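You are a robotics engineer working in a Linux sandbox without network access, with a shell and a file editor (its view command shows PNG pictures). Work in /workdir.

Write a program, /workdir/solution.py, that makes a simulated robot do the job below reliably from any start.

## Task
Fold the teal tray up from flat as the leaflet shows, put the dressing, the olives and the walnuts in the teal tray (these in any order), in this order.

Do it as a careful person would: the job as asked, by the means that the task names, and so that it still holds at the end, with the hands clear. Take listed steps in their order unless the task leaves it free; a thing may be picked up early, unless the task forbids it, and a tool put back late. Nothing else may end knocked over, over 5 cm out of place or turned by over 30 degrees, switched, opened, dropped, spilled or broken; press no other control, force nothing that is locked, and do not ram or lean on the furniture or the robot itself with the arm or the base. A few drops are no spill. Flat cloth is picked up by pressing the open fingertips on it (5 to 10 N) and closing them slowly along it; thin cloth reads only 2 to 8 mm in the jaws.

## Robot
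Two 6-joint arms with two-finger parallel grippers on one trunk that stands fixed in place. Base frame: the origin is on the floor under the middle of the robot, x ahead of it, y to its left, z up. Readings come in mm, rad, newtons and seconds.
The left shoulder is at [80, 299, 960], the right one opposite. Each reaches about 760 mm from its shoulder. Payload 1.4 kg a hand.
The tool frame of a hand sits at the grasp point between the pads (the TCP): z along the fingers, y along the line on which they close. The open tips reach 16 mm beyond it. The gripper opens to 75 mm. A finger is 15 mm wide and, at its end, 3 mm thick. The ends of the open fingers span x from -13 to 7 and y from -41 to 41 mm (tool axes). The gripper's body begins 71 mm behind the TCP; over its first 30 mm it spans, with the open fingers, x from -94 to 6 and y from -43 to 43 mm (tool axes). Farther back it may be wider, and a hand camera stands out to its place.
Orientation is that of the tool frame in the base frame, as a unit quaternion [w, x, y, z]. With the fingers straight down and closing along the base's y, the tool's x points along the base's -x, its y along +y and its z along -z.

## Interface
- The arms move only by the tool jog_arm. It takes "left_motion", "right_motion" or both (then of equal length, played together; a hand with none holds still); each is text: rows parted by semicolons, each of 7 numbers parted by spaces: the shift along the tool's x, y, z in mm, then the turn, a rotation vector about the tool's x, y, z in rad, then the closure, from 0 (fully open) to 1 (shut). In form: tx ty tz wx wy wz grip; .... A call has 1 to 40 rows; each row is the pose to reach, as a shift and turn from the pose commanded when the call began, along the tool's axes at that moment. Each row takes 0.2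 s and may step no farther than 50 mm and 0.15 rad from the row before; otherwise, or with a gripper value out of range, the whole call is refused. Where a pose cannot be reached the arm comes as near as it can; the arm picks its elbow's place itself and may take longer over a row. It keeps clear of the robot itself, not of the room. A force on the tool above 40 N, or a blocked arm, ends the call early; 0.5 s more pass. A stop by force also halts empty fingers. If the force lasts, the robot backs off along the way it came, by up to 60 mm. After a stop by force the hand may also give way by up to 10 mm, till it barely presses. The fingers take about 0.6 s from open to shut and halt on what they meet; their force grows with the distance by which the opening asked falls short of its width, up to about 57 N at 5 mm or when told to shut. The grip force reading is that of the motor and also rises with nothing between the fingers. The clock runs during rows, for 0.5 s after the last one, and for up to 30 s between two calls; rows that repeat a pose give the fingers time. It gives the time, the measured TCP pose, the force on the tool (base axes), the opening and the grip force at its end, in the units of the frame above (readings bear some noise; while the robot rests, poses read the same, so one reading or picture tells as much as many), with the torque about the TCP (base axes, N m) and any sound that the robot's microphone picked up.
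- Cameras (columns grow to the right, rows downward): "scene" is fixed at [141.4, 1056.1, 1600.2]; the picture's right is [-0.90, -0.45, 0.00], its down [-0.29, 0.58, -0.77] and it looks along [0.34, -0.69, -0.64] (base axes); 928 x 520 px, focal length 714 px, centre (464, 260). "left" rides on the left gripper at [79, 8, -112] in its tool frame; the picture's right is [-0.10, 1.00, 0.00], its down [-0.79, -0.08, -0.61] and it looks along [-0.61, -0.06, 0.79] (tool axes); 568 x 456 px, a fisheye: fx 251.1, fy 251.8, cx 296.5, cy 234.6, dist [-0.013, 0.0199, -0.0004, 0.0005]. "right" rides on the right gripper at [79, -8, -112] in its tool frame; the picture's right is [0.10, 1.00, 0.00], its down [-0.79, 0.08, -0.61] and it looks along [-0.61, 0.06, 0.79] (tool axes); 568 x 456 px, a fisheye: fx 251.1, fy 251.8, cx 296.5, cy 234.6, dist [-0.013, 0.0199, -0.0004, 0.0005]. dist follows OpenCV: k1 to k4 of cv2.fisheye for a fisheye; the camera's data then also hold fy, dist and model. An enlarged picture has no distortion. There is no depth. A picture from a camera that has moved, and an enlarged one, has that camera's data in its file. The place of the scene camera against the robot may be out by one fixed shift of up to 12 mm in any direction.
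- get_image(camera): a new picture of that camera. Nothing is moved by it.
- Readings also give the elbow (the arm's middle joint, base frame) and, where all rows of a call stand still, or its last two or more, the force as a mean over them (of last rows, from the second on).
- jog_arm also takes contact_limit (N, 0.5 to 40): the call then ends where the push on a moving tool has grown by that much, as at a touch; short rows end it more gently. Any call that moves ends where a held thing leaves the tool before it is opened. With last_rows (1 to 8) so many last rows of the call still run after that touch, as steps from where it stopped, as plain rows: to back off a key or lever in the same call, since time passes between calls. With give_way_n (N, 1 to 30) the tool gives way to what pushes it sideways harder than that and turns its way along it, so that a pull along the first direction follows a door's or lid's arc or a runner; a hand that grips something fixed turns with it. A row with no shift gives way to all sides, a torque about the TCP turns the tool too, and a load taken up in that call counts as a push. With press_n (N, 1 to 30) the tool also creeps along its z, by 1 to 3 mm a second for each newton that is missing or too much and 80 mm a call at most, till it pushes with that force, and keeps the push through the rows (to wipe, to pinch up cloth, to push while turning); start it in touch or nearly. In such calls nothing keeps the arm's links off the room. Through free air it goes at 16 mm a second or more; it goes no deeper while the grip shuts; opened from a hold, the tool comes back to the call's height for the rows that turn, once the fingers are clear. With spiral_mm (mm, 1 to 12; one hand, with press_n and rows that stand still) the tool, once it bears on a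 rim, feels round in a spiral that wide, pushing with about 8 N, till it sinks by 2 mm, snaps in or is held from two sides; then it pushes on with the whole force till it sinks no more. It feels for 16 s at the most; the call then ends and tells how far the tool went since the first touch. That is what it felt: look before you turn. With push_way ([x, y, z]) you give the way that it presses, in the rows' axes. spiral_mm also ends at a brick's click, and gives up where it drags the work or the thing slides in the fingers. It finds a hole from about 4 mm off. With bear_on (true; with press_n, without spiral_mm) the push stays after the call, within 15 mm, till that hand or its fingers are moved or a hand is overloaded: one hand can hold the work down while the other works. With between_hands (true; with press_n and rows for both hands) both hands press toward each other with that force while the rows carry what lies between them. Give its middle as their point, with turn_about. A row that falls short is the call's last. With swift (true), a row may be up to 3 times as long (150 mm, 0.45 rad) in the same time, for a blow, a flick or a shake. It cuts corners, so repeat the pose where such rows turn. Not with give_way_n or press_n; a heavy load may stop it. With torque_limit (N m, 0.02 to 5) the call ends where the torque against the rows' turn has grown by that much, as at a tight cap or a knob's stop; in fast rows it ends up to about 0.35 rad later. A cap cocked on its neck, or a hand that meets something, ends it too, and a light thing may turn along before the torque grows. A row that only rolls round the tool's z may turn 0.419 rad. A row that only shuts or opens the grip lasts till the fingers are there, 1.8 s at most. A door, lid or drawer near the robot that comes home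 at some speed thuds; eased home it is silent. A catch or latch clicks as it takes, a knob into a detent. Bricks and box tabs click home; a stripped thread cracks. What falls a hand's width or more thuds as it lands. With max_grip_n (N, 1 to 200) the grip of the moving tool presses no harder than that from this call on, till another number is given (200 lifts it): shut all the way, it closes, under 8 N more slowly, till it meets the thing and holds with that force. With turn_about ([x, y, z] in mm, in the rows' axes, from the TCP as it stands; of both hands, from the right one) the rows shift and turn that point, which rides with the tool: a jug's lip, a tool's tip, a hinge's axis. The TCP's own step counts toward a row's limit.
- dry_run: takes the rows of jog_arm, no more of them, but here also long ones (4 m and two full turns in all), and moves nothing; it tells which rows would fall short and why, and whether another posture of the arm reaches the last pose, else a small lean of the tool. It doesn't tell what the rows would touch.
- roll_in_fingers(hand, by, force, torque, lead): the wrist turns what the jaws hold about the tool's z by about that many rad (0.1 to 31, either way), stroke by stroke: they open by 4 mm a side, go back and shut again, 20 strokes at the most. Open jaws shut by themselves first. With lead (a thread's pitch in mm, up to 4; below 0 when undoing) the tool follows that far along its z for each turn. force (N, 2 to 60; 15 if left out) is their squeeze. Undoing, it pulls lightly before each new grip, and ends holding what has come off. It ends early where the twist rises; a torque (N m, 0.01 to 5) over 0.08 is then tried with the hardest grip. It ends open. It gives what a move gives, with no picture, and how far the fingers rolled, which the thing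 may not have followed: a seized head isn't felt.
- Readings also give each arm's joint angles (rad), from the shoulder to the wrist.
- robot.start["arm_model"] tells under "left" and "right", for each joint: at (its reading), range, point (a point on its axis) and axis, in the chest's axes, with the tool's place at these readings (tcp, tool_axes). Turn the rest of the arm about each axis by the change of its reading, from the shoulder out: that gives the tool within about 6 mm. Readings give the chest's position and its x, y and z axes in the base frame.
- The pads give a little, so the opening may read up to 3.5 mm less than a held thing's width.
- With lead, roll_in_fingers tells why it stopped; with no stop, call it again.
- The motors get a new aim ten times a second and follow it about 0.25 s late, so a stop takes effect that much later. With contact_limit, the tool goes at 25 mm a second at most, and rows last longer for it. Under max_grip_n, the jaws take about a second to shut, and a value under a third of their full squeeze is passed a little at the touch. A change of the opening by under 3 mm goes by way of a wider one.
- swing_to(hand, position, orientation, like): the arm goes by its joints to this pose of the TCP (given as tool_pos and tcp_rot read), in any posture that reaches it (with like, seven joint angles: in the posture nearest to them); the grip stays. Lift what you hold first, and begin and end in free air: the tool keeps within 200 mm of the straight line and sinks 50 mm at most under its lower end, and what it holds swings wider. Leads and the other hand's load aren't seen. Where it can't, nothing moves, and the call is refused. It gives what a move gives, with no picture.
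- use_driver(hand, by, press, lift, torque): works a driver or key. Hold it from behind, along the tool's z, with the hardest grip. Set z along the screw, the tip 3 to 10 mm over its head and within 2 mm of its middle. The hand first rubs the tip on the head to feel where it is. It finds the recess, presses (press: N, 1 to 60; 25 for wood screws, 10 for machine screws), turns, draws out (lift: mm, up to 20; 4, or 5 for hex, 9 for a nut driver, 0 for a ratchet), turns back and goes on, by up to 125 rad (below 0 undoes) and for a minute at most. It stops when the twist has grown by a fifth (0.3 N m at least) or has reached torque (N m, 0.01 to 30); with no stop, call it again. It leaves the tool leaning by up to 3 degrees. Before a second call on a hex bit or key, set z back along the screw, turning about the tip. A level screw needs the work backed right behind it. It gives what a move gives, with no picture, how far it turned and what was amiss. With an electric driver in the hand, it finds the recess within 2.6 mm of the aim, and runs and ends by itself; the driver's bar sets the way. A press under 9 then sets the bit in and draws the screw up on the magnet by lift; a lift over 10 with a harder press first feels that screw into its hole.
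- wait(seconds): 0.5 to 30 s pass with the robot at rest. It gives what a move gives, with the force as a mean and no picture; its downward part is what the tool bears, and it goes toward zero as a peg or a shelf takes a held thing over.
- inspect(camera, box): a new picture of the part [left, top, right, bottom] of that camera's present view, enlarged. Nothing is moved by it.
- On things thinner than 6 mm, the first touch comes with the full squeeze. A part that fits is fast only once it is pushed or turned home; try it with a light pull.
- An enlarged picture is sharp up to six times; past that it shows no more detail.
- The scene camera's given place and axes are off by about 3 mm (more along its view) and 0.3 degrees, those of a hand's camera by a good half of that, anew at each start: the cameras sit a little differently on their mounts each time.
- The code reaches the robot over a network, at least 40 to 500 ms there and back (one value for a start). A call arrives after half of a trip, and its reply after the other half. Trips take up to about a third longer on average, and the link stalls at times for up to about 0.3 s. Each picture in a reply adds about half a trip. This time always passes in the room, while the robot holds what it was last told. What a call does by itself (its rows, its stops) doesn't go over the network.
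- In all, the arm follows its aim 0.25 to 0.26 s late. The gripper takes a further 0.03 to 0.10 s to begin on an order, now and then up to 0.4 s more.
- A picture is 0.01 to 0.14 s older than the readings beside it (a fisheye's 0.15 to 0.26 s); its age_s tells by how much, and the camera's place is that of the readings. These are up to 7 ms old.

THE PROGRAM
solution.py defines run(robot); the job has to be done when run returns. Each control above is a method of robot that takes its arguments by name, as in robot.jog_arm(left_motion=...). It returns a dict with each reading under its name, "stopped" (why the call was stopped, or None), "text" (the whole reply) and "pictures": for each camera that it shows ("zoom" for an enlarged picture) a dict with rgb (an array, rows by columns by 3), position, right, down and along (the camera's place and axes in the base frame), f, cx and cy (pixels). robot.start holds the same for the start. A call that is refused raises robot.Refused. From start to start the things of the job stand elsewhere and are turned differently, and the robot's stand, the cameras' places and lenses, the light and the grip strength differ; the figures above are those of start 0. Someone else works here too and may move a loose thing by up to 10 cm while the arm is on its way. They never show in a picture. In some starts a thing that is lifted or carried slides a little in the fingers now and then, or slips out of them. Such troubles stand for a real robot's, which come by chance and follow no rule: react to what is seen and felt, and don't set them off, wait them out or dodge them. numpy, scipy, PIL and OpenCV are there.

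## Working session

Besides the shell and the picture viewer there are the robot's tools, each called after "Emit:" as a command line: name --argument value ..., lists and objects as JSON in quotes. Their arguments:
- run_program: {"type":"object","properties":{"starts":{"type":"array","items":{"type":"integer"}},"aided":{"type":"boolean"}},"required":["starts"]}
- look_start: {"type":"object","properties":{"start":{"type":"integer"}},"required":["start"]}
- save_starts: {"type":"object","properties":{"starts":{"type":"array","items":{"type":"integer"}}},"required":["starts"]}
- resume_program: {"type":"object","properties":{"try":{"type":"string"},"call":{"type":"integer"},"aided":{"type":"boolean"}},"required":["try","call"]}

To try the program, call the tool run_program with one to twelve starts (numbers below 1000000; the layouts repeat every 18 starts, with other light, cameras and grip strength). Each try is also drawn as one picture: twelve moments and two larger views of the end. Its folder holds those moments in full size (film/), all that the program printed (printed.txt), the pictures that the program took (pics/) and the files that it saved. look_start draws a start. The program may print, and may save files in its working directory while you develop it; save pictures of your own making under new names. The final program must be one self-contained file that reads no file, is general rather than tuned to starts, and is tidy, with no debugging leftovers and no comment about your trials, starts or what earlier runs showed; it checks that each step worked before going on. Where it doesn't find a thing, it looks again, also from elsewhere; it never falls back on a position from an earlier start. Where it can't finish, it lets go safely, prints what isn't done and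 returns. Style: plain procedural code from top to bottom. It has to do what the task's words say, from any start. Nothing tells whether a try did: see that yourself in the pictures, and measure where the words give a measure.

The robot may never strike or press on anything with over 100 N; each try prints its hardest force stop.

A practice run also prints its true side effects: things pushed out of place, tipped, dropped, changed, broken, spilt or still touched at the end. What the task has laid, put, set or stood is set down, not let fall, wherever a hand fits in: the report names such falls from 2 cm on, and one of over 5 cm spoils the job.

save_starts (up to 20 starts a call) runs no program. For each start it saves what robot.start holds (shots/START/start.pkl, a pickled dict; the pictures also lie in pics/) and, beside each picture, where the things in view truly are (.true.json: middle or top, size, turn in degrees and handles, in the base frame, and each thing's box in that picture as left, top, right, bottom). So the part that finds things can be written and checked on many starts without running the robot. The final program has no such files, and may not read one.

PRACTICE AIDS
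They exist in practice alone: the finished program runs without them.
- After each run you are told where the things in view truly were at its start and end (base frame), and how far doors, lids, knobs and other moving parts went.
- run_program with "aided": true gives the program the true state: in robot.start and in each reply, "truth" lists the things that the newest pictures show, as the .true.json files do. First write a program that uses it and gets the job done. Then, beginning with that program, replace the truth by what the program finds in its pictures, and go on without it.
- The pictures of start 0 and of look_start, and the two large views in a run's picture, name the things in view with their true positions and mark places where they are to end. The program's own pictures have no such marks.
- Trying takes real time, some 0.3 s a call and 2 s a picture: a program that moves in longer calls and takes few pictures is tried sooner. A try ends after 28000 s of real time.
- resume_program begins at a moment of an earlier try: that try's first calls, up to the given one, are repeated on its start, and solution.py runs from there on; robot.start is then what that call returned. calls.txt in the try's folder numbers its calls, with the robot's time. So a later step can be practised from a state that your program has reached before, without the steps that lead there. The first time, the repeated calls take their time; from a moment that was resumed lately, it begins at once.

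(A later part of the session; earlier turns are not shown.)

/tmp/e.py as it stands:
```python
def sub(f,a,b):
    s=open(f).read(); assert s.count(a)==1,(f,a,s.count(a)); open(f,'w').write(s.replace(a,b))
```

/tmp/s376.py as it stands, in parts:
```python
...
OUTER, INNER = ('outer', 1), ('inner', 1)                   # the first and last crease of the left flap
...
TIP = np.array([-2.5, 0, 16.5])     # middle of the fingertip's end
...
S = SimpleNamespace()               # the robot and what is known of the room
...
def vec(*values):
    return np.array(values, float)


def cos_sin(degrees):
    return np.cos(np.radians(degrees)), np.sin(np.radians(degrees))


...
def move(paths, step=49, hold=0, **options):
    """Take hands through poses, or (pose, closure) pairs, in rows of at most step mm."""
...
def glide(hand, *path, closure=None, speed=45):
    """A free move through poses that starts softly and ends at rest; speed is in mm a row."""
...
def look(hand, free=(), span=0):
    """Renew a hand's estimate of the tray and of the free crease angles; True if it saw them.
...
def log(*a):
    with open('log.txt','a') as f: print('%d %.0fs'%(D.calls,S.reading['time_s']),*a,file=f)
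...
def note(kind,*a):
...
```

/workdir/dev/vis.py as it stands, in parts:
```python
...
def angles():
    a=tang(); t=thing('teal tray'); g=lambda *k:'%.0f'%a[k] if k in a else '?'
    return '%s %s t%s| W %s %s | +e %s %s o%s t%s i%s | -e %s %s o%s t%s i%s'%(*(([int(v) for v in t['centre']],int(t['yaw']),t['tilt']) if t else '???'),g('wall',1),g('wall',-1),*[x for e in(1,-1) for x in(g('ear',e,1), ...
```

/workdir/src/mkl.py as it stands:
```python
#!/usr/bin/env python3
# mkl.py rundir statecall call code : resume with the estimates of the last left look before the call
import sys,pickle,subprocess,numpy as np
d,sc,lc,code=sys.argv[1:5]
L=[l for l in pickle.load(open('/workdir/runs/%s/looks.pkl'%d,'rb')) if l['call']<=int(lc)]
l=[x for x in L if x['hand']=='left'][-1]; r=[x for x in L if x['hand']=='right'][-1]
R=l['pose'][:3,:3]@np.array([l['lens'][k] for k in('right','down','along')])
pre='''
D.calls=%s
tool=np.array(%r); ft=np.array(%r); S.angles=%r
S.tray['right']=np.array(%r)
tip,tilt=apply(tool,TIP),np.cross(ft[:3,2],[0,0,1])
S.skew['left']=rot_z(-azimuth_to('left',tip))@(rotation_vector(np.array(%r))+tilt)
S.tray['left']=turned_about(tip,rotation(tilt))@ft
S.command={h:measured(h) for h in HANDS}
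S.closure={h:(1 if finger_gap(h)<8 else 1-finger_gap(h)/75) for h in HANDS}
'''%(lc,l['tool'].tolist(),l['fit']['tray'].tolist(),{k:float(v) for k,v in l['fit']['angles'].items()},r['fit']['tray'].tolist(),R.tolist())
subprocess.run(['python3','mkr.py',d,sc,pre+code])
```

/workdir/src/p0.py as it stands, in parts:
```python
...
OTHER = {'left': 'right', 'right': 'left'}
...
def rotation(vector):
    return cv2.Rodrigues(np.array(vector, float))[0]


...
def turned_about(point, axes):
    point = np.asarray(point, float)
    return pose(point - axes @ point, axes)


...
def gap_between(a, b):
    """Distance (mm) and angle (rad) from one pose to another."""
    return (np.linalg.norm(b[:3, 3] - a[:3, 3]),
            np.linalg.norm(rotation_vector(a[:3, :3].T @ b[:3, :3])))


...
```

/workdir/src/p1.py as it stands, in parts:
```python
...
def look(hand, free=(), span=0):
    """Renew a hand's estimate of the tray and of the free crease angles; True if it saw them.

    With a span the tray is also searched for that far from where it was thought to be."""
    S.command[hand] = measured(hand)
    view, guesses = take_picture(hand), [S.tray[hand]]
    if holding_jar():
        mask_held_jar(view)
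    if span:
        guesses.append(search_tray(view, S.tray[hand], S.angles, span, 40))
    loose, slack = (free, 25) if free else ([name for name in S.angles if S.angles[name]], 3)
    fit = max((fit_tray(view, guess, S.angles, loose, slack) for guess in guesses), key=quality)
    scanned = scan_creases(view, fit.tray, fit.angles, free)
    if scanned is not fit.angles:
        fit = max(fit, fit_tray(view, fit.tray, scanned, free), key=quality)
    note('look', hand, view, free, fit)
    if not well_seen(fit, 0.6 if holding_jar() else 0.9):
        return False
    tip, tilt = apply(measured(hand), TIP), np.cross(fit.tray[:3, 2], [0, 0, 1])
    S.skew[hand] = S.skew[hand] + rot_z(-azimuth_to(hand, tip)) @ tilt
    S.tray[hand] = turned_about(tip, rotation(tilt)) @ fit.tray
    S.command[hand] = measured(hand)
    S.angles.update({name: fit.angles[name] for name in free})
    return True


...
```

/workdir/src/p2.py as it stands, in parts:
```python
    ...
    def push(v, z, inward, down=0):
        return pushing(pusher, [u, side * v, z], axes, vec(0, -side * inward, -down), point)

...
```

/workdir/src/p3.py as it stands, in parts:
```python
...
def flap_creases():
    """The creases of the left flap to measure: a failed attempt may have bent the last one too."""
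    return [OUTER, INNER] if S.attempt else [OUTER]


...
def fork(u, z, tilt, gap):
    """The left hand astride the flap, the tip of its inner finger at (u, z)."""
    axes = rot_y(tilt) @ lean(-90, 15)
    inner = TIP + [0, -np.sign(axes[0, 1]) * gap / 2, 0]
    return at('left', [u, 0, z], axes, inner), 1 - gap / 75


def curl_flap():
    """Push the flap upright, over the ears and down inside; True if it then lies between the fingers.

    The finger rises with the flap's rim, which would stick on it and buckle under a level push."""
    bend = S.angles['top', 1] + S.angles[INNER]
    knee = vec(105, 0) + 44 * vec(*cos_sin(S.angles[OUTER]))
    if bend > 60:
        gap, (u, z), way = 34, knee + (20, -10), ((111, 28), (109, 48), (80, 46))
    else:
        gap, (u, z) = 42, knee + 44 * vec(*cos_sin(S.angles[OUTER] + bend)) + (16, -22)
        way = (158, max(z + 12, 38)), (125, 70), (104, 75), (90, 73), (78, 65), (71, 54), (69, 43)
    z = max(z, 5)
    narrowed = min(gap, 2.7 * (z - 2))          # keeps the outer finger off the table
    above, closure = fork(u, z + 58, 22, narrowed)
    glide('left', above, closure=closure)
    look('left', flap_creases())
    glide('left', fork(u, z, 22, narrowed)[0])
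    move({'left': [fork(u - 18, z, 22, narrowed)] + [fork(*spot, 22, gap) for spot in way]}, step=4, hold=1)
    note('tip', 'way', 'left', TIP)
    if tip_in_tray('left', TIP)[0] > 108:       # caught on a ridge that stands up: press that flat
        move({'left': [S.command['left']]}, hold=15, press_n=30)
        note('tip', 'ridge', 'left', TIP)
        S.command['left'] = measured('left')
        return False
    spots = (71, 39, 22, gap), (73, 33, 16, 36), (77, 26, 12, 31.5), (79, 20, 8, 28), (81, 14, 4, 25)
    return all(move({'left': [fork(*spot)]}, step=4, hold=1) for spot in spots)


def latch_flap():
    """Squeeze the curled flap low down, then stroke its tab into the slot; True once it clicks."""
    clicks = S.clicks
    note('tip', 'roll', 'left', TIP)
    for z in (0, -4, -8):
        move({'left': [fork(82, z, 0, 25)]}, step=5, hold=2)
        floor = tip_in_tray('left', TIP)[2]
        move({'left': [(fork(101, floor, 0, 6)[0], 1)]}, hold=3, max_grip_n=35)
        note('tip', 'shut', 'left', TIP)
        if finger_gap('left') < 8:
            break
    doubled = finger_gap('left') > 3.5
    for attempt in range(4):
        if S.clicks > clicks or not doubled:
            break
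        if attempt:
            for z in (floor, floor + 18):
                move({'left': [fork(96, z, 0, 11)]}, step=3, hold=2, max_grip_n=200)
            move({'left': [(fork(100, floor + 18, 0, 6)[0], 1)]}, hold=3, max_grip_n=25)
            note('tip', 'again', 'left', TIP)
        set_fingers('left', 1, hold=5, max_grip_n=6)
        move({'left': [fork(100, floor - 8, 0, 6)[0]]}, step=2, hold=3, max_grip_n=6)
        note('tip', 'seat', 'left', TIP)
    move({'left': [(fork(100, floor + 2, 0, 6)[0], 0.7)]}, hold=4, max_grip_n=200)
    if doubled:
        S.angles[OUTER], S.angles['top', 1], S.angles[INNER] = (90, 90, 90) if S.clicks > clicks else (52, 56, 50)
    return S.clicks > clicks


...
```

```bash
cd /workdir; cut -c1-200 runs/103_start323/log.txt
```

```text
402 864s    look r 166 0.97  d10 [-70.   8.  87.] [-2.  5.] 
404 866s    look r 156 0.97  d4 [-35.  43.  62.] [-2.  5.] 
407 871s    pinch r [-33.  45.  14.] c [-30.  46.  13.] F [-1.  1.  1.] g 1.0 (378 141 y76 t1) W 91 90 |89 89 o52 t32 i74 |? 89 o89 t89 i90
408 871s    look l 129 0.95  d9 [145.  15. 105.] [-1. -2.] o+=56/52 i+=51/74
410 874s    look l 150 0.96  d5 [169.   5.  79.] [-2. -4.] o+=52/52 i+=51/74
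413 883s    way l [119.  -1.  38.] c [96.  0. 40.] F [11.  1. 13.] g 33.5 (378 140 y75 t0) W 91 89 |112 111 o91 t67 i60 |? 89 o89 t89 i90
415 888s    ridge l [117.  -1.  36.] c [96.  0. 40.] F [16.  5. 26.] g 33.5 (378 139 y75 t0) W 91 89 |113 111 o92 t77 i44 |? 89 o89 t89 i90
417 890s    unsettled l [103.   0. 121.] c [117.  -1. 126.] F [-0.  0. -2.] g 34.1 (378 139 y75 t0) W 91 90 |93 97 o53 t42 i59 |? 89 o89 t89 i90
424 904s    unsettled l [47. -1. 89.] c [65.  0. 89.] F [1. 1. 1.] g 0.0 (378 139 y75 t0) W 91 90 |93 97 o53 t42 i59 |89 89 o89 t89 i90
426 906s    look l 166 0.97  d4 [55. -1. 86.] [-1. -2.] w-=92/91 w+=90/90 o+=52/53 i+=46/59
426 906s STEP ('outer', 1) est W 92 90 |95 95 o52 t56 i46 |95 90 o89 t90 i90 TRUE (378 139 y75 t0) W 91 90 |93 97 o53 t42 i59 |89 89 o89 t89 i90
430 915s    look r 172 0.97  d8 [-66.   6.  88.] [-2.  5.] 
432 917s    look r 163 0.97  d2 [-37.  45.  59.] [-2.  5.] 
435 922s    pinch r [-30.  45.  15.] c [-30.  46.  13.] F [-1. -0. -0.] g 1.0 (382 137 y75 t0) W 91 90 |93 97 o53 t42 i59 |89 89 o89 t89 i90
436 922s    look l 123 0.95  d7 [148.  17. 108.] [-0. -2.] o+=51/53 i+=47/59
438 925s    look l 154 0.96  d2 [170.   5.  74.] [-1. -3.] o+=52/53 i+=46/59
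441 934s    way l [99. -2. 40.] c [96. -0. 40.] F [1. 0. 2.] g 34.3 (382 136 y74 t0) W 91 90 |93 97 o77 t43 i63 |89 89 o89 t89 i90
447 944s    roll l [96.  1. 12.] c [93. -0. 13.] F [ 1. -1.  1.] g 24.7 (382 136 y74 t0) W 91 90 |90 90 o87 t54 i97 |89 89 o89 t89 i90
450 948s    shut l [106.  -0.   2.] c [104.  -0.   1.] F [0. 1. 5.] g 5.7 (382 136 y74 t0) W 91 90 |90 90 o90 t63 i117 |89 89 o89 t89 i90
453 952s    seat l [104.   0.  -0.] c [103.   0.  -7.] F [ 2.  5. 24.] g 6.0 (382 136 y74 t0) W 91 89 |90 90 o90 t65 i115 |89 89 o89 t89 i90
457 959s    again l [106.   0.  18.] c [103.   0.  19.] F [ 2. -1.  0.] g 5.7 (383 137 y74 t2) W 91 91 |90 90 o90 t61 i119 |89 89 o89 t89 i90
460 966s    seat l [105.  -1.  -0.] c [103.   0.  -7.] F [ 1.  3. 22.] g 6.2 (383 136 y74 t0) W 91 89 |90 90 o90 t70 i110 |89 89 o89 t89 i90
464 972s    again l [105.   1.  19.] c [103.   0.  19.] F [1. 2. 1.] g 5.7 (384 136 y74 t2) W 91 91 |90 90 o90 t62 i118 |89 89 o89 t89 i90
467 979s    seat l [105.  -1.  -0.] c [103.   0.  -7.] F [-0.  5. 24.] g 6.2 (384 136 y74 t0) W 91 89 |90 90 o90 t71 i109 |89 89 o89 t89 i90
471 986s    again l [106.   0.  17.] c [103.   0.  19.] F [ 2. -2. -0.] g 5.7 (384 136 y74 t2) W 91 91 |90 90 o90 t61 i119 |89 89 o89 t89 i90
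474 992s    seat l [105.  -1.  -0.] c [103.   0.  -7.] F [ 1.  2. 22.] g 6.2 (384 136 y74 t0) W 91 89 |90 90 o91 t74 i107 |89 89 o89 t89 i90
482 1008s    look l 160 0.96  d2 [70.  1. 87.] [-1. -2.] w-=92/91 w+=89/89 o+=52/53 i+=47/74
482 1008s STEP ('outer', 1) est W 92 89 |95 95 o52 t56 i47 |95 90 o89 t90 i90 TRUE (384 137 y74 t0) W 91 89 |89 89 o53 t42 i74 |89 89 o89 t89 i90
486 1017s    look r 171 0.96  d10 [-68.   9.  87.] [-2.  5.] 
488 1019s    look r 169 0.97  d3 [-36.  45.  63.] [-2.  5.] 
491 1024s    pinch r [-31.  46.  11.] c [-30.  46.  13.] F [-0. -0.  0.] g 1.0 (388 135 y74 t0) W 91 89 |89 89 o53 t42 i74 |89 89 o89 t89 i90
492 1024s    look l 126 0.95  d6 [149.  17. 106.] [-0. -2.] o+=50/53 i+=60/74
494 1028s    look l 148 0.96  d2 [172.   3.  72.] [-1. -3.] o+=51/53 i+=60/74
497 1036s    way l [112.   2.  39.] c [96.  0. 40.] F [ 8.  1. 10.] g 34.6 (388 135 y73 t0) W 91 89 |90 90 o56 t43 i74 |89 89 o89 t89 i90
499 1041s    ridge l [89.  0. 23.] c [96.  0. 40.] F [ 9.  5. 27.] g 35.6 (388 133 y73 t0) W 91 91 |98 136 o91 t4 i110 |89 89 o89 t89 i90
500 1043s   ! ['stopped in row 4 (left hand): the held thing left the tool; the commanded pose is now the measured one']
506 1055s    look l 165 0.96  d12 [82. -0. 86.] [-1. -2.] w-=92/90 w+=92/92 o+=46/48 i+=48/74
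506 1055s STEP ('outer', 1) est W 92 92 |95 95 o46 t56 i48 |95 90 o89 t90 i90 TRUE (385 125 y73 t0) W 90 92 |93 97 o48 t29 i74 |89 89 o89 t89 i90
```

```bash
cd /workdir/src; cat > /tmp/e1.py <<'E'
exec(open('/tmp/e.py').read())
s=open('p3.py').read()
a=s.index('def curl_flap():'); b=s.index('def latch_flap')
new='''def curl_flap():
    """Push the flap upright, over the ears and down inside; True if it then lies between the fingers.

    The finger rises with a straight flap's rim, which would stick on it and buckle under a level push."""
    bend = S.angles['top', 1] + S.angles[INNER]
    knee = vec(105, 0) + 44 * vec(*cos_sin(S.angles[OUTER]))
    if bend > 60:
        tilt, (u, z), way = 35, knee + (-18, 12), [(80, 46)]
    else:
        tilt, (u, z) = 22, knee + 44 * vec(*cos_sin(S.angles[OUTER] + bend)) + (16, -22)
        way = (158, max(z + 12, 38)), (125, 70), (104, 75), (90, 73), (78, 65), (71, 54), (69, 43)
    z = max(z, 5)
    gap = min(42, (z - 2) / cos_sin(tilt)[1])           # keeps the outer finger off the table
    above, closure = fork(u, z + 58, tilt, gap)
    glide('left', above, closure=closure)
    look('left', flap_creases())
    glide('left', fork(u, z, tilt, gap)[0])
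    over = [fork(u - 16, z, tilt, gap)] + [fork(*spot, tilt, 42) for spot in way] + [fork(71, 39, 22, 42)]
    down = (73, 33, 16, 36), (77, 26, 12, 31.5), (79, 20, 8, 28), (81, 14, 4, 25)
    return all(move({'left': path}, step=4, hold=1) for path in [over] + [[fork(*spot)] for spot in down])


'''
open('p3.py','w').write(s[:a]+new+s[b:])
E
python3 /tmp/e1.py
cat > /tmp/c1.py <<'E'
VERBOSE=True
floor=1
for tilt,grip in ((-10,10),(-10,20),(-15,30),(10,20)):
    if S.clicks>c0: break
    for z in (floor, floor + 18):
        move({'left': [fork(96, z, 0, 11)]}, step=3, hold=2, max_grip_n=200)
    move({'left': [(fork(100, floor + 18, tilt, 6)[0], 1)]}, hold=3, max_grip_n=grip)
    note('tip', 'again', 'left', TIP)
    move({'left': [fork(100, floor - 8, tilt, 6)[0]]}, step=2, hold=3, max_grip_n=grip)
    note('tip', 'seat %d %d'%(tilt,grip), 'left', TIP)
E
python3 mkl.py 096_start323 330 375 "c0=S.clicks
$(cat /tmp/c1.py)"
```

```text
(no output)
```

Emit:
resume_program --try "096_start323" --call 375 --aided true

```text
start 323: the program ran to its end; ended at 846 s after 24 calls; force stops 1, the hardest at 43 N; side effects: topping tray is still touched; topping tray front is still touched; topping tray left side is still touched; topping tray left inner is still touched; picture: runs/104_start323/film.png
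truly, at the start (base frame, mm): teal tray middle [442.0, 24.0, 741.0], turned -36.0 degrees; dressing middle [527.0, -262.0, 796.0], turned 8.0 degrees; teal tray inside top [444.0, 27.0, 742.0], turned -36.0 degrees; olives middle [597.0, -301.0, 790.0], turned 16.0 degrees; walnuts middle [666.0, -341.0, 783.0], turned 24.0 degrees; teal tray left front ear middle [304.0, 42.0, 741.0], turned to 0.0 degrees (shut 90.0, open 0.0); teal tray left wall top middle [320.0, 112.0, 741.0], turned to -0.0 degrees (shut 90.0, open 0.0); teal tray left outer wall middle [339.0, 98.0, 741.0], turned to 0.0 degrees (shut 90.0, open 0.0); teal tray left inner wall middle [302.0, 125.0, 741.0], turned to -0.0 degrees (shut 90.0, open 0.0); teal tray front wall middle [403.0, -31.0, 741.0], turned to -0.0 degrees (shut 90.0, open 0.0); teal tray left back ear middle [381.0, 148.0, 741.0], turned to 0.0 degrees (shut 90.0, open 0.0); teal tray back wall middle [481.0, 78.0, 741.0], turned to -0.0 degrees (shut 90.0, open 0.0); prep board middle [597.0, -301.0, 746.0], turned 60.0 degrees; teal tray right front ear middle [503.0, -101.0, 741.0], turned to 0.0 degrees (shut 90.0, open 0.0); teal tray right outer wall middle [545.0, -50.0, 741.0], turned to 0.0 degrees (shut 90.0, open 0.0); teal tray right wall top middle [564.0, -64.0, 741.0], turned to -0.0 degrees (shut 90.0, open 0.0)
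truly, at the end (base frame, mm): teal tray middle [377.0, 144.0, 745.0], turned -103.0 degrees; dressing middle [527.0, -262.0, 796.0], turned 8.0 degrees; teal tray inside top [381.0, 143.0, 746.0], turned -103.0 degrees; olives middle [597.0, -301.0, 790.0], turned 16.0 degrees; walnuts middle [666.0, -341.0, 783.0], turned 24.0 degrees; teal tray left front ear middle [374.0, 252.0, 761.0], turned to 89.3 degrees (shut 90.0, open 0.0); teal tray left outer wall middle [401.0, 248.0, 762.0], turned to 89.4 degrees (shut 90.0, open 0.0); teal tray left inner wall middle [400.0, 243.0, 764.0], turned to 104.0 degrees (shut 90.0, open 0.0); teal tray left wall top middle [401.0, 246.0, 784.0], turned to 74.0 degrees (shut 90.0, open 0.0); teal tray front wall middle [332.0, 155.0, 766.0], turned to 88.9 degrees (shut 90.0, open 0.0); teal tray left back ear middle [427.0, 239.0, 760.0], turned to 89.4 degrees (shut 90.0, open 0.0); teal tray right inner wall middle [354.0, 46.0, 770.0], turned to 89.8 degrees (shut 90.0, open 0.0); teal tray right wall top middle [353.0, 44.0, 790.0], turned to 89.2 degrees (shut 90.0, open 0.0); teal tray right outer wall middle [353.0, 41.0, 770.0], turned to 89.3 degrees (shut 90.0, open 0.0); teal tray back wall middle [421.0, 134.0, 766.0], turned to 90.9 degrees (shut 90.0, open 0.0); tray leaflet middle [724.0, 74.0, 873.0], turned -90.0 degrees
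truly, parts that move: teal tray left front ear turns from 90 (shut) to 0 (open) degrees: 0 at the start, 0 to 96.1 on the way, 89.3 at the end; teal tray left wall top turns from 90 (shut) to 0 (open) degrees: -0 at the start, -0 to 77 on the way, 74 at the end; teal tray left outer wall turns from 90 (shut) to 0 (open) degrees: 0 at the start, 0 to 90.7 on the way, 89.4 at the end; teal tray left inner wall turns from 90 (shut) to 0 (open) degrees: -0 at the start, -0 to 128.3 on the way, 104 at the end; teal tray front wall turns from 90 (shut) to 0 (open) degrees: -0 at the start, -0 to 91.8 on the way, 88.9 at the end; teal tray left back ear turns from 90 (shut) to 0 (open) degrees: 0 at the start, 0 to 92.8 on the way, 89.4 at the end; teal tray back wall turns from 90 (shut) to 0 (open) degrees: -0 at the start, -0 to 91 on the way, 90.9 at the end; teal tray right front ear turns from 90 (shut) to 0 (open) degrees: 0 at the start, 0 to 0 on the way, 0 at the end
```

```bash
cd /workdir; cut -c1-200 runs/104_start323/log.txt
```

```text
379 808s    again l [107.  -1.  19.] c [103.   0.  20.] F [ 4. -2.  0.] g 8.8 (374 142 y76 t2) W 91 92 |90 90 o91 t56 i124 |? ? o89 t89 i90
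381 812s    seat -10 10 l [106.  -3.  -0.] c [103.   0.  -6.] F [ 2.  5. 27.] g 11.2 (373 139 y76 t0) W 91 90 |90 90 o91 t57 i122 |? ? o89 t89 i90
385 819s    again l [106.  -1.  18.] c [103.   0.  20.] F [ 5. -4.  1.] g 8.6 (374 141 y76 t3) W 91 92 |90 90 o91 t61 i119 |? ? o89 t89 i90
387 824s    seat -10 20 l [104.  -0.  -0.] c [103.   0.  -6.] F [-0.  4. 30.] g 9.9 (373 136 y76 t0) W 91 90 |90 90 o91 t68 i112 |? ? o89 t89 i90
391 830s    again l [107.  -2.  19.] c [103.   0.  20.] F [ 6. -1.  2.] g 11.2 (375 139 y76 t3) W 91 92 |90 90 o91 t74 i107 |? ? o89 t89 i90
392 834s   ! ['stopped in row 14 (left hand): the force on the tool passed its limit at 43 N (the readings are from after the stop); the commanded pose is now the me']
393 834s    seat -15 30 l [105.  -2.   9.] c [105.  -2.   9.] F [ 1.  3. 17.] g 12.2 (374 134 y76 t0) W 91 90 |90 90 o91 t77 i104 |? ? o89 t89 i90
397 841s    again l [110.   6.  12.] c [103.   0.  18.] F [-2.  1.  0.] g 7.3 (377 145 y77 t2) W 91 90 |90 90 o90 t58 i120 |? ? o89 t89 i90
399 845s    seat 10 20 l [106.   6.  -6.] c [103.   0.  -8.] F [ 1.  6. 31.] g 8.6 (377 144 y77 t2) W 91 89 |89 89 o89 t74 i104 |? ? o89 t89 i90
```

```bash
cd /workdir; cat > /tmp/scan.py <<'E'
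import glob,re,numpy as np
for d in sorted(glob.glob('runs/*_start*')):
    try: L=open(d+'/log.txt').read().split('\n')
    except: continue
    last={}
    for l in L:
        m=re.search(r'jar (\w+) true \[(.*?)\] seen-prior (None|\[.*?\])',l)
        if m:
            p=np.array(m.group(2).split(),float); n=m.group(1)
            if n in last and np.linalg.norm(p-last[n])>8: print(d,l[:130],'moved',p-last[n])
            elif m.group(3)=='None' or np.linalg.norm(np.array(m.group(3)[1:-1].split(),float))>55: print(d,l[:130])
            last[n]=p
        if 'left the tool' in l: print(d,l[:100])
E
python3 /tmp/scan.py | tail -50
```

```text
runs/065_start5 426 772s    jar olives true [ 338. -179.  828.] seen-prior None seen-true None
runs/065_start5 432 780s    jar olives true [ 338. -179.  828.] seen-prior None seen-true None
runs/073_start14 383 869s   ! ['stopped in row 9 (right hand): the held thing left the tool; the commanded pose is no
runs/073_start17 438 842s    jar olives true [ 597. -301.  828.] seen-prior None seen-true None
runs/073_start17 448 854s    jar olives true [ 597. -301.  828.] seen-prior None seen-true None
runs/073_start17 458 867s    jar olives true [ 597. -301.  828.] seen-prior None seen-true None
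runs/073_start17 468 880s    jar olives true [ 597. -301.  828.] seen-prior None seen-true None
runs/073_start17 478 893s    jar olives true [ 597. -301.  828.] seen-prior None seen-true None
runs/073_start17 488 906s    jar olives true [ 597. -301.  828.] seen-prior None seen-true None
runs/073_start17 498 918s    jar olives true [ 597. -301.  828.] seen-prior None seen-true None
runs/073_start17 508 931s    jar olives true [ 597. -301.  828.] seen-prior None seen-true None
runs/073_start17 518 944s    jar olives true [ 597. -301.  828.] seen-prior None seen-true None
runs/078_start1 395 804s   ! ['stopped in row 10 (right hand): the held thing left the tool; the commanded pose is n
runs/080_start12 434 887s    jar walnuts true [ 324. -139.  814.] seen-prior [ 1. -4.  4.] seen-true [  2.   3. -10.] moved [ 8. 11.  0.]
runs/084_start10 406 796s    jar walnuts true [ 474. -336.  814.] seen-prior None seen-true None
runs/089_start199 386 731s   ! ['stopped in row 10 (right hand): the held thing left the tool; the commanded pose is n
runs/089_start199 392 742s    jar walnuts true [ 331. -239.  814.] seen-prior [  1. -17.  12.] seen-true [ 2. -7. -1.] moved [ 22. -14.   0.]
runs/089_start205 429 879s    jar walnuts true [ 518. -231.  814.] seen-prior None seen-true None
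runs/089_start211 431 820s   ! ['stopped in row 9 (right hand): the held thing left the tool; the commanded pose is no
runs/089_start211 437 830s    jar dressing true [503. -74. 840.] seen-prior [-6.  4.  6.] seen-true [ 4.  6. -2.] moved [-8. 10.  0.]
runs/096_start202 49 78s   ! ['stopped in row 21 (right hand): the held thing left the tool; the commanded pose is now
runs/096_start313 447 846s    jar walnuts true [ 518. -231.  814.] seen-prior None seen-true None
runs/096_start323 533 1132s    jar walnuts true [ 666. -341.  814.] seen-prior None seen-true None
runs/103_start323 500 1043s   ! ['stopped in row 4 (left hand): the held thing left the tool; the commanded pose is no
```

```bash
cd /workdir; cat > /tmp/scan.py <<'E'
import glob,re,numpy as np,collections
G=collections.defaultdict(lambda:collections.defaultdict(list)); T=collections.defaultdict(lambda:collections.defaultdict(list))
for d in sorted(glob.glob('runs/*_start*')):
    try: L=open(d+'/log.txt').read().split('\n')
    except: continue
    s=int(d.split('start')[1]); seen=set()
    if int(d[5:8])<60: continue
    for l in L:
        m=re.search(r'jar (\w+) true \[(.*?)\]',l)
        if m and m.group(1) not in seen:
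            seen.add(m.group(1)); G[(s%18,m.group(1))][tuple(np.array(m.group(2).split(),float)[:2].astype(int))].append(d[5:])
        m=re.search(r'^(\d+) .* slide .*\((-?\d+) (-?\d+) y(\d+)',l)
        if m and 'tray' not in seen and int(m.group(1))<16:
            seen.add('tray'); T[s%18][m.group(2,3,4)].append(d[5:])
for k,v in sorted(G.items()):
    if len(v)>1: print(k,{tuple(map(int,a)):b for a,b in v.items()})
for k,v in sorted(T.items()):
    if len(v)>1: print(k,dict(v))
E
python3 /tmp/scan.py | cut -c1-330; awk '$1>=44 && $1<=54' runs/096_start202/log.txt | cut -c1-200
```

```text
(1, 'olives') {(385, -248): ['078_start1', '096_start307'], (384, -244): ['089_start199']}
(5, 'dressing') {(367, -253): ['065_start5'], (366, -253): ['089_start113'], (368, -249): ['096_start311']}
(5, 'olives') {(338, -179): ['065_start5', '089_start113'], (338, -178): ['096_start311']}
(6, 'olives') {(566, -141): ['073_start6', '085_start114'], (566, -140): ['096_start312']}
(6, 'walnuts') {(642, -116): ['073_start6', '085_start114'], (642, -115): ['096_start312']}
(9, 'walnuts') {(491, -89): ['080_start9'], (491, -88): ['085_start117'], (492, -89): ['096_start315']}
(12, 'olives') {(385, -169): ['080_start12'], (385, -170): ['089_start210', '096_start318']}
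(14, 'olives') {(394, -341): ['073_start14'], (389, -344): ['085_start122', '089_start122']}
10 {('375', '18', '94'): ['065_start10', '076_start10', '080_start10'], ('375', '19', '94'): ['089_start208']}
44 67s    look r 134 0.98  d0 [-63.  66.   8.] [-0.  1.] 
46 69s    look r 126 0.99  d0 [-63.  66.   7.] [-0.  1.] 
48 73s    push r [-72.  86.   1.] c [-67.  57.  -1.] F [ 2.  5. 14.] g 56.7 
49 78s   ! ['stopped in row 21 (right hand): the held thing left the tool; the commanded pose is now the measured one']
50 82s    top r [-69.  30.  99.] c [-69.  30.  99.] F [ 1. -1.  0.] g 9.6 
```

```bash
cd /workdir; for d in runs/08[0-9]_* runs/096_*; do awk -v d=$d '/ look / && match($0,/ d[0-9]+ /){v=substr($0,RSTART+2,RLENGTH-3)+0; if(v>50 && $1>8) print d, substr($0,1,70), "| prev:", substr(p,1,60)} {p=$0}' $d/log.txt; done | cut -c6-190 | head -60
```

```text
085_start108 112 177s    look l 97 0.98  d56 [ 52. -86.  84.] [ 1. -1.] w-=31/31 w+ | prev: 111 177s    elbow r 0.38
085_start113 14 20s    look l 169 0.97  d56 [-54.  18. 112.] [ 1. -3.]  | prev: 11 17s short {'left': array([ 0.,  6., -0.])} [[-0.8, 2.4, 3
```

```bash
cd /workdir; awk '$1>=383 && $1<=394' runs/089_start199/log.txt | cut -c1-210; echo; awk '$1>=428 && $1<=439' runs/089_start211/log.txt | cut -c1-210; echo;  awk '$1>=424 && $1<=436' runs/080_start12/log.txt | cut -c1-210; echo; awk '$1>=392 && $1<=404' runs/078_start1/log.txt | cut -c1-210
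```

```text
383 723s    jar walnuts true [ 309. -225.  814.] seen-prior [1. 0. 1.] seen-true [ 1. -9.  2.]
385 728s   grip walnuts tcp [ 309. -232.  793.] c [ 311. -232.  794.] F [-0. -0.  0.] g 46.8 ([313.0, -227.0, 783.0], 0, array([-360.,  -51.,   43.]))
386 731s   ! ['stopped in row 10 (right hand): the held thing left the tool; the commanded pose is now the measured one']
386 731s   grip walnuts tcp [ 312. -233.  916.] c [ 312. -233.  916.] F [1. 0. 0.] g 4.3 ([331.0, -239.0, 783.0], 0, array([-368.,  -71.,   43.]))
386 731s   grip walnuts tcp [ 312. -233.  916.] c [ 312. -233.  916.] F [1. 0. 0.] g 4.3 ([331.0, -239.0, 783.0], 0, array([-368.,  -71.,   43.]))
390 738s    look r 306 0.88  d29 [-331.  -65.  284.] [-3.  3.] 
390 738s survey {'dressing': array([-2.,  2., -9.]), 'olives': array([-1.,  6., -8.]), 'walnuts': array([  1.,  10., -13.])}
390 738s mark walnuts (351 135 y76 t0) W 90 90 |89 89 o89 t88 i91 |89 89 o89 t89 i90
392 742s    jar walnuts true [ 331. -239.  814.] seen-prior [  1. -17.  12.] seen-true [ 2. -7. -1.]
394 744s    jar walnuts true [ 331. -239.  814.] seen-prior [-1.  1.  4.] seen-true [ 1. -6.  3.]

428 812s    jar dressing true [511. -84. 840.] seen-prior [-3. -0.  3.] seen-true [-1.  4.  2.]
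430 817s   grip dressing tcp [512. -79. 817.] c [511. -79. 819.] F [1. 1. 2.] g 47.1 ([511.0, -84.0, 796.0], 0, array([-191., -207.,   56.]))
431 820s   ! ['stopped in row 9 (right hand): the held thing left the tool; the commanded pose is now the measured one']
431 820s   grip dressing tcp [512. -79. 933.] c [512. -79. 933.] F [-0. -1.  0.] g 10.5 ([503.0, -74.0, 796.0], 0, array([-184., -197.,   56.]))
431 820s   grip dressing tcp [512. -79. 933.] c [512. -79. 933.] F [-0. -1.  0.] g 10.5 ([503.0, -74.0, 796.0], 0, array([-184., -197.,   56.]))
435 827s    look r 266 0.62  d12 [-347.  -60.  291.] [-1.  1.] 
435 827s survey {'dressing': array([10.,  2., -8.])}
435 827s mark dressing (356 152 y76 t0) W 91 90 |89 89 o89 t88 i91 |89 89 o89 t88 i90
437 830s    jar dressing true [503. -74. 840.] seen-prior [-6.  4.  6.] seen-true [ 4.  6. -2.]
439 832s    jar dressing true [503. -74. 840.] seen-prior [-2. -0.  3.] seen-true [2. 6. 1.]

424 868s    jar walnuts true [ 316. -150.  814.] seen-prior [-1. -7.  8.] seen-true [ 2.  2. -9.]
426 870s    jar walnuts true [ 316. -150.  814.] seen-prior [ 1. -0.  1.] seen-true [ 3.  2. -8.]
427 872s   ! ["right hand out of reach, approached as far as the arm can: row 3 (row 3: the arm would meet the robot's body; short by 3.0 mm and 0.0 rad)"]
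428 877s   grip walnuts tcp [ 291. -161.  810.] c [ 294. -160.  810.] F [ 0. -0. -1.] g 0.0 ([324.0, -139.0, 783.0], 0, array([-286.,  -36.,   43.]))
428 877s   grip walnuts tcp [ 291. -161.  810.] c [ 294. -160.  810.] F [ 0. -0. -1.] g 0.0 ([324.0, -139.0, 783.0], 0, array([-286.,  -36.,   43.]))
432 884s    look r 291 0.89  d17 [-343.  -62.  290.] [-2. -1.] 
432 884s survey {'dressing': array([ -1.,   9., -13.]), 'olives': array([  2.,   8., -16.]), 'walnuts': array([  0.,   8., -14.])}
432 884s mark walnuts (363 147 y75 t0) W 91 91 |90 90 o89 t93 i86 |89 89 o89 t91 i88
434 887s    jar walnuts true [ 324. -139.  814.] seen-prior [ 1. -4.  4.] seen-true [  2.   3. -10.]
436 889s    jar walnuts true [ 324. -139.  814.] seen-prior [ 0. -2.  2.] seen-true [ 2.  1. -7.]

392 795s    jar walnuts true [ 309. -225.  814.] seen-prior [-1. -0.  1.] seen-true [5. 1. 4.]
394 801s   grip walnuts tcp [ 317. -223.  796.] c [ 315. -224.  796.] F [-1.  0.  2.] g 46.5 ([311.0, -230.0, 783.0], 0, array([-378.,  -45.,   43.]))
395 804s   ! ['stopped in row 10 (right hand): the held thing left the tool; the commanded pose is now the measured one']
395 804s   grip walnuts tcp [ 316. -222.  915.] c [ 316. -222.  915.] F [ 1.  0. -0.] g 5.6 ([312.0, -221.0, 783.0], 0, array([-369.,  -44.,   43.]))
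395 804s   grip walnuts tcp [ 316. -222.  915.] c [ 316. -222.  915.] F [ 1.  0. -0.] g 5.6 ([312.0, -221.0, 783.0], 0, array([-369.,  -44.,   43.]))
398 808s    look r 334 0.88  d33 [-366.  -55.  238.] [-2.  3.] 
399 808s   grip walnuts tcp [ 316. -224. 1015.] c [ 316. -224. 1015.] F [ 0.  1. -1.] g 60.9 ([312.0, -221.0, 783.0], 0, array([-369.,  -44.,   43.]))
401 811s survey {'dressing': array([-1., -3., -6.]), 'olives': array([  4.,   1., -10.]), 'walnuts': array([5., 7., 5.])}
401 811s mark walnuts (359 148 y76 t0) W 90 89 |89 89 o89 t88 i91 |89 89 o89 t95 i84
402 814s   ! ["right hand out of reach, approached as far as the arm can: row 6 (row 6: the arm would meet the robot's body; short by 19.0 mm and 0.035 rad)"]
402 814s    unsettled r [-384.  -11.  160.] c [-392.   -5.  144.] F [ 2. -1.  2.] g 72.1 
404 816s    jar walnuts true [ 312. -221.  814.] seen-prior [ 2. -4.  1.] seen-true [6. 3. 6.]
```

```bash
cd /workdir/src; cat > /tmp/e1.py <<'E'
exec(open('/tmp/e.py').read())
sub('p1.py','''    S.tray[hand] = turned_about(tip, rotation(tilt)) @ fit.tray
''','''    S.tray[hand] = turned_about(tip, rotation(tilt)) @ fit.tray
    if gap_between(S.tray[OTHER[hand]], S.tray[hand])[0] > 60:          # more than the hands ever disagree
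        S.tray[OTHER[hand]] = S.tray[hand]
''')
E
python3 /tmp/e1.py
cat > final.sh <<'E'
#!/bin/sh
cd /workdir/src; cat p0.py p1.py p2.py p3.py p4.py p9.py | grep -v "^ *note(" > /workdir/solution.py; python3 -m py_compile /workdir/solution.py; grep -n "note(" /workdir/solution.py; python3 unused.py
E
cat > unused.py <<'E'
import ast,re,builtins
src=open('/workdir/solution.py').read(); t=ast.parse(src)
top=set()
for n in t.body:
    if isinstance(n,ast.FunctionDef): top.add(n.name)
    elif isinstance(n,ast.Assign): top|={x.id for g in n.targets for x in ast.walk(g) if isinstance(x,ast.Name)}
    elif isinstance(n,(ast.Import,ast.ImportFrom)): top|={(a.asname or a.name) for a in n.names}
loads={x.id for x in ast.walk(t) if isinstance(x,ast.Name) and isinstance(x.ctx,ast.Load)}
print('unused top',top-loads-{'run'})
for f in t.body:
    if isinstance(f,ast.FunctionDef):
        st={x.id for x in ast.walk(f) if isinstance(x,ast.Name) and isinstance(x.ctx,ast.Store)}|{a.arg for x in ast.walk(f) if isinstance(x,ast.arguments) for a in x.args+([x.vararg] if x.vararg else [])+([x.kwarg] if x.kwarg else [])}|{x.name for x in ast.walk(f) if isinstance(x,(ast.FunctionDef,ast.ExceptHandler)) and x is not f}
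        ld={x.id for x in ast.walk(f) if isinstance(x,ast.Name) and isinstance(x.ctx,ast.Load)}
        if st-ld-{'_'}: print(f.name,'unused',st-ld-{'_'})
        if ld-st-top-set(dir(builtins)): print(f.name,'undefined',ld-st-top-set(dir(builtins)))
        if st&top: print(f.name,'shadows',st&top)
L=src.split('\n'); print(len(L),'lines; longest',max(map(len,L)),[i+1 for i,l in enumerate(L) if len(l)>120])
E
chmod +x final.sh; ./final.sh; rm -rf ../src_bak6; cp -r ../src ../src_bak6
```

```text
unused top set()
glide undefined {'closure', 'speed'}
sight_jar shadows {'hover'}
1317 lines; longest 120 []
```

```bash
cd /workdir/src; sed -i '/^def sight_jar/,/^def take_jar/s/\bhover\b/lookout/g' p4.py; ./final.sh; sed -n '/^def sight_jar/,/^def take_jar/p' ../solution.py
```

```text
unused top set()
glide undefined {'speed', 'closure'}
1317 lines; longest 120 []
def sight_jar(name, lid, u, back, up):
    """Home in on a jar from behind and above it; gives where its lid is, or None if that is not seen."""
    for _ in range(4):
        tilt, azimuth = jar_tilt(name, lid, u), jar_azimuth(lid)
        lookout = pose(lid + [*-back * vec(*cos_sin(azimuth)), up - GRASP], lean(azimuth, tilt))
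        glide('right', lifted('right', max(0, lookout[2, 3] - S.command['right'][2, 3])), lookout, closure=0.04)
        S.command['right'] = measured('right')
        view = take_picture('right')
        expected, lid = lid, find_lid(view, name, lid[2] - JARS[name])
        if lid is None or np.linalg.norm(lid - expected) < up / 3:
            break
    return lid


def take_jar(name, lid, u):
```

Emit:
run_program --starts '[400,401,402,403,404,405,406,407,408,409,410,411]' --aided false

```text
start 400: the program ran to its end; ended at 980 s after 429 calls; force stops 0; side effects: none; picture: runs/105_start400/film.png
truly, at the start (base frame, mm): teal tray middle [437.0, 168.0, 741.0], turned 117.0 degrees; dressing middle [339.0, -148.0, 796.0], turned 33.0 degrees; teal tray inside top [434.0, 166.0, 742.0], turned 117.0 degrees; olives middle [419.0, -155.0, 790.0], turned 41.0 degrees; walnuts middle [499.0, -162.0, 783.0], turned 49.0 degrees; teal tray right back ear middle [324.0, 248.0, 741.0], turned to 0.0 degrees (shut 90.0, open 0.0); teal tray right outer wall middle [381.0, 281.0, 741.0], turned to 0.0 degrees (shut 90.0, open 0.0); teal tray right wall top middle [370.0, 302.0, 741.0], turned to -0.0 degrees (shut 90.0, open 0.0); teal tray right inner wall middle [360.0, 323.0, 741.0], turned to -0.0 degrees (shut 90.0, open 0.0); teal tray back wall middle [377.0, 138.0, 741.0], turned to -0.0 degrees (shut 90.0, open 0.0); teal tray right front ear middle [441.0, 307.0, 741.0], turned to 0.0 degrees (shut 90.0, open 0.0); teal tray front wall middle [497.0, 198.0, 741.0], turned to -0.0 degrees (shut 90.0, open 0.0); prep board middle [419.0, -155.0, 746.0], turned 85.0 degrees; teal tray left back ear middle [434.0, 29.0,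 741.0], turned to 0.0 degrees (shut 90.0, open 0.0); teal tray left outer wall middle [494.0, 54.0, 741.0], turned to 0.0 degrees (shut 90.0, open 0.0); teal tray left front ear middle [551.0, 87.0, 741.0], turned to 0.0 degrees (shut 90.0, open 0.0)
truly, at the end (base frame, mm): teal tray middle [378.0, 134.0, 741.0], turned 83.0 degrees; dressing middle [384.0, 185.0, 786.0], turned 58.0 degrees; teal tray inside top [374.0, 134.0, 742.0], turned 83.0 degrees; olives middle [378.0, 127.0, 780.0], turned 92.0 degrees; walnuts middle [371.0, 65.0, 773.0], turned 104.0 degrees; prep board middle [419.0, -155.0, 746.0], turned 85.0 degrees; teal tray right wall top middle [390.0, 237.0, 783.0], turned to 88.1 degrees (shut 90.0, open 0.0); teal tray left wall top middle [365.0, 31.0, 783.0], turned to 87.4 degrees (shut 90.0, open 0.0); teal tray right outer wall middle [390.0, 239.0, 762.0], turned to 89.3 degrees (shut 90.0, open 0.0); teal tray right inner wall middle [390.0, 234.0, 763.0], turned to 90.9 degrees (shut 90.0, open 0.0); teal tray left outer wall middle [365.0, 29.0, 762.0], turned to 89.3 degrees (shut 90.0, open 0.0); teal tray left back ear middle [339.0, 34.0, 760.0], turned to 89.4 degrees (shut 90.0, open 0.0); teal tray left inner wall middle [366.0, 34.0, 763.0], turned to 91.6 degrees (shut 90.0, open 0.0); teal tray back wall middle [332.0, 139.0, 762.0], turned to 90.3 degrees (shut 90.0, open 0.0); teal tray front wall middle [423.0, 128.0, 762.0], turned to 90.6 degrees (shut 90.0, open 0.0); tray leaflet middle [672.0, 261.0, 873.0], turned -88.0 degrees
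truly, parts that move: teal tray right back ear turns from 90 (shut) to 0 (open) degrees: 0 at the start, -21.8 to 172 on the way, 89.5 at the end; teal tray right outer wall turns from 90 (shut) to 0 (open) degrees: 0 at the start, 0 to 90.7 on the way, 89.3 at the end; teal tray right wall top turns from 90 (shut) to 0 (open) degrees: -0 at the start, -0 to 103.3 on the way, 88.1 at the end; teal tray right inner wall turns from 90 (shut) to 0 (open) degrees: -0 at the start, -0 to 107.3 on the way, 90.9 at the end; teal tray back wall turns from 90 (shut) to 0 (open) degrees: -0 at the start, -0 to 146.5 on the way, 90.3 at the end; teal tray right front ear turns from 90 (shut) to 0 (open) degrees: 0 at the start, -23.1 to 155.1 on the way, 89.4 at the end; teal tray front wall turns from 90 (shut) to 0 (open) degrees: -0 at the start, -0 to 147 on the way, 90.6 at the end; teal tray left back ear turns from 90 (shut) to 0 (open) degrees: 0 at the start, -21.8 to 148.8 on the way, 89.4 at the end

start 401: the program ran to its end; ended at 911 s after 410 calls; force stops 0; side effects: none; picture: runs/105_start401/film.png
truly, at the start (base frame, mm): teal tray middle [330.0, 266.0, 741.0], turned 109.0 degrees; dressing middle [367.0, -253.0, 796.0], turned 149.0 degrees; teal tray inside top [326.0, 264.0, 742.0], turned 109.0 degrees; olives middle [338.0, -179.0, 790.0], turned 157.0 degrees; walnuts middle [309.0, -104.0, 783.0], turned 165.0 degrees; teal tray back wall middle [267.0, 243.0, 741.0], turned to -0.0 degrees (shut 90.0, open 0.0); teal tray front wall middle [393.0, 288.0, 741.0], turned to -0.0 degrees (shut 90.0, open 0.0); teal tray right back ear middle [228.0, 359.0, 741.0], turned to 0.0 degrees (shut 90.0, open 0.0);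 teal tray left back ear middle [309.0, 128.0, 741.0], turned to 0.0 degrees (shut 90.0, open 0.0); teal tray right outer wall middle [288.0, 385.0, 741.0], turned to 0.0 degrees (shut 90.0, open 0.0); teal tray left outer wall middle [372.0, 146.0, 741.0], turned to 0.0 degrees (shut 90.0, open 0.0); prep board middle [338.0, -179.0, 746.0], turned -159.0 degrees; teal tray right wall top middle [280.0, 407.0, 741.0], turned to -0.0 degrees (shut 90.0, open 0.0); teal tray right front ear middle [351.0, 403.0, 741.0], turned to 0.0 degrees (shut 90.0, open 0.0); teal tray left wall top middle [380.0, 124.0, 741.0], turned to -0.0 degrees (shut 90.0, open 0.0); teal tray left front ear middle [432.0, 172.0, 741.0], turned to 0.0 degrees (shut 90.0, open 0.0)
truly, at the end (base frame, mm): teal tray middle [367.0, 185.0, 741.0], turned 76.0 degrees; dressing middle [366.0, 176.0, 786.0], turned 175.0 degrees; teal tray inside top [363.0, 186.0, 742.0], turned 76.0 degrees; olives middle [383.0, 236.0, 780.0], turned 171.0 degrees; walnuts middle [349.0, 118.0, 773.0], turned 169.0 degrees; prep board middle [338.0, -179.0, 746.0], turned -159.0 degrees; teal tray right wall top middle [393.0, 285.0, 783.0], turned to 88.1 degrees (shut 90.0, open 0.0); teal tray right outer wall middle [394.0, 288.0, 762.0], turned to 89.3 degrees (shut 90.0, open 0.0); teal tray right inner wall middle [393.0, 283.0, 763.0], turned to 90.9 degrees (shut 90.0, open 0.0); teal tray back wall middle [323.0, 196.0, 762.0], turned to 90.6 degrees (shut 90.0, open 0.0); teal tray left wall top middle [341.0, 84.0, 783.0], turned to 88.1 degrees (shut 90.0, open 0.0); teal tray front wall middle [412.0, 173.0, 762.0], turned to 89.1 degrees (shut 90.0, open 0.0); teal tray left outer wall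 middle [341.0, 82.0, 762.0], turned to 89.3 degrees (shut 90.0, open 0.0); teal tray left front ear middle [368.0, 78.0, 761.0], turned to 89.3 degrees (shut 90.0, open 0.0); teal tray left inner wall middle [342.0, 87.0, 763.0], turned to 90.9 degrees (shut 90.0, open 0.0); teal tray left back ear middle [316.0, 91.0, 760.0], turned to 89.4 degrees (shut 90.0, open 0.0)
truly, parts that move: teal tray back wall turns from 90 (shut) to 0 (open) degrees: -0 at the start, -0.1 to 150.2 on the way, 90.6 at the end; teal tray front wall turns from 90 (shut) to 0 (open) degrees: -0 at the start, -0 to 143.3 on the way, 89.1 at the end; teal tray right back ear turns from 90 (shut) to 0 (open) degrees: 0 at the start, -30.5 to 167.9 on the way, 89.4 at the end; teal tray left back ear turns from 90 (shut) to 0 (open) degrees: 0 at the start, -30.5 to 159 on the way, 89.4 at the end; teal tray right outer wall turns from 90 (shut) to 0 (open) degrees: 0 at the start, -0.1 to 90.7 on the way, 89.3 at the end; teal tray left outer wall turns from 90 (shut) to 0 (open) degrees: 0 at the start, -0.1 to 90.7 on the way, 89.3 at the end; teal tray right wall top turns from 90 (shut) to 0 (open) degrees: -0 at the start, -0 to 102.9 on the way, 88.1 at the end; teal tray right front ear turns from 90 (shut) to 0 (open) degrees: 0 at the start, -12.4 to 157.2 on the way, 89.3 at the end

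start 402: the program ran to its end; ended at 970 s after 472 calls; force stops 0; side effects: none; picture: runs/105_start402/film.png
truly, at the start (base frame, mm): teal tray middle [499.0, 143.0, 741.0], turned -47.0 degrees; dressing middle [490.0, -166.0, 796.0], turned 56.0 degrees; teal tray inside top [501.0, 146.0, 742.0], turned -47.0 degrees; olives middle [566.0, -140.0, 790.0], turned 64.0 degrees; walnuts middle [642.0, -115.0, 783.0], turned 72.0 degrees; teal tray left wall top middle [396.0, 253.0, 741.0], turned to -0.0 degrees (shut 90.0, open 0.0); teal tray left outer wall middle [412.0, 236.0, 741.0], turned to 0.0 degrees (shut 90.0, open 0.0); teal tray left inner wall middle [380.0, 269.0, 741.0], turned to -0.0 degrees (shut 90.0, open 0.0); teal tray left front ear middle [367.0, 188.0, 741.0], turned to 0.0 degrees (shut 90.0, open 0.0); teal tray left back ear middle [463.0, 277.0, 741.0], turned to 0.0 degrees (shut 90.0, open 0.0); teal tray front wall middle [449.0, 97.0, 741.0], turned to -0.0 degrees (shut 90.0, open 0.0); teal tray back wall middle [548.0, 189.0, 741.0], turned to -0.0 degrees (shut 90.0, open 0.0); teal tray right front ear middle [534.0, 9.0, 741.0], turned to 0.0 degrees (shut 90.0, open 0.0); teal tray right outer wall middle [585.0, 50.0, 741.0], turned to 0.0 degrees (shut 90.0, open 0.0); teal tray right back ear middle [630.0, 98.0, 741.0], turned to 0.0 degrees (shut 90.0, open 0.0); teal tray right wall top middle [601.0, 33.0, 741.0], turned to -0.0 degrees (shut 90.0, open 0.0)
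truly, at the end (base frame, mm): teal tray middle [370.0, 143.0, 741.0], turned -103.0 degrees; dressing middle [379.0, 191.0, 786.0], turned 106.0 degrees; teal tray inside top [373.0, 142.0, 742.0], turned -103.0 degrees; olives middle [370.0, 131.0, 780.0], turned 112.0 degrees; walnuts middle [358.0, 79.0, 773.0], turned 121.0 degrees; teal tray left wall top middle [393.0, 244.0, 783.0], turned to 88.6 degrees (shut 90.0, open 0.0); teal tray left outer wall middle [394.0, 246.0, 762.0], turned to 89.3 degrees (shut 90.0, open 0.0); teal tray left inner wall middle [393.0, 241.0, 763.0], turned to 90.4 degrees (shut 90.0, open 0.0); teal tray right wall top middle [346.0, 42.0, 783.0], turned to 91.1 degrees (shut 90.0, open 0.0); teal tray right outer wall middle [345.0, 40.0, 762.0], turned to 89.3 degrees (shut 90.0, open 0.0); teal tray right inner wall middle [346.0, 45.0, 762.0], turned to 87.9 degrees (shut 90.0, open 0.0); teal tray right back ear middle [372.0, 36.0, 761.0], turned to 89.3 degrees (shut 90.0, open 0.0); teal tray front wall middle [325.0, 154.0, 762.0], turned to 89.3 degrees (shut 90.0, open 0.0); prep board middle [566.0, -141.0, 746.0], turned 108.0 degrees; teal tray back wall middle [415.0, 132.0, 762.0], turned to 88.3 degrees (shut 90.0, open 0.0)
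truly, parts that move: teal tray left wall top turns from 90 (shut) to 0 (open) degrees: -0 at the start, -0 to 101.1 on the way, 88.6 at the end; teal tray left outer wall turns from 90 (shut) to 0 (open) degrees: 0 at the start, -0.1 to 90.7 on the way, 89.3 at the end; teal tray left inner wall turns from 90 (shut) to 0 (open) degrees: -0 at the start, -0 to 109.7 on the way, 90.4 at the end; teal tray left front ear turns from 90 (shut) to 0 (open) degrees: 0 at the start, -27.7 to 170.4 on the way, 89.3 at the end; teal tray left back ear turns from 90 (shut) to 0 (open) degrees: 0 at the start, -18.4 to 149.4 on the way, 89.3 at the end; teal tray front wall turns from 90 (shut) to 0 (open) degrees: -0 at the start, -0.1 to 149.3 on the way, 89.3 at the end; teal tray back wall turns from 90 (shut) to 0 (open) degrees: -0 at the start, -0 to 145.4 on the way, 88.3 at the end; teal tray right front ear turns from 90 (shut) to 0 (open) degrees: 0 at the start, -27.7 to 151.7 on the way, 89.3 at the end

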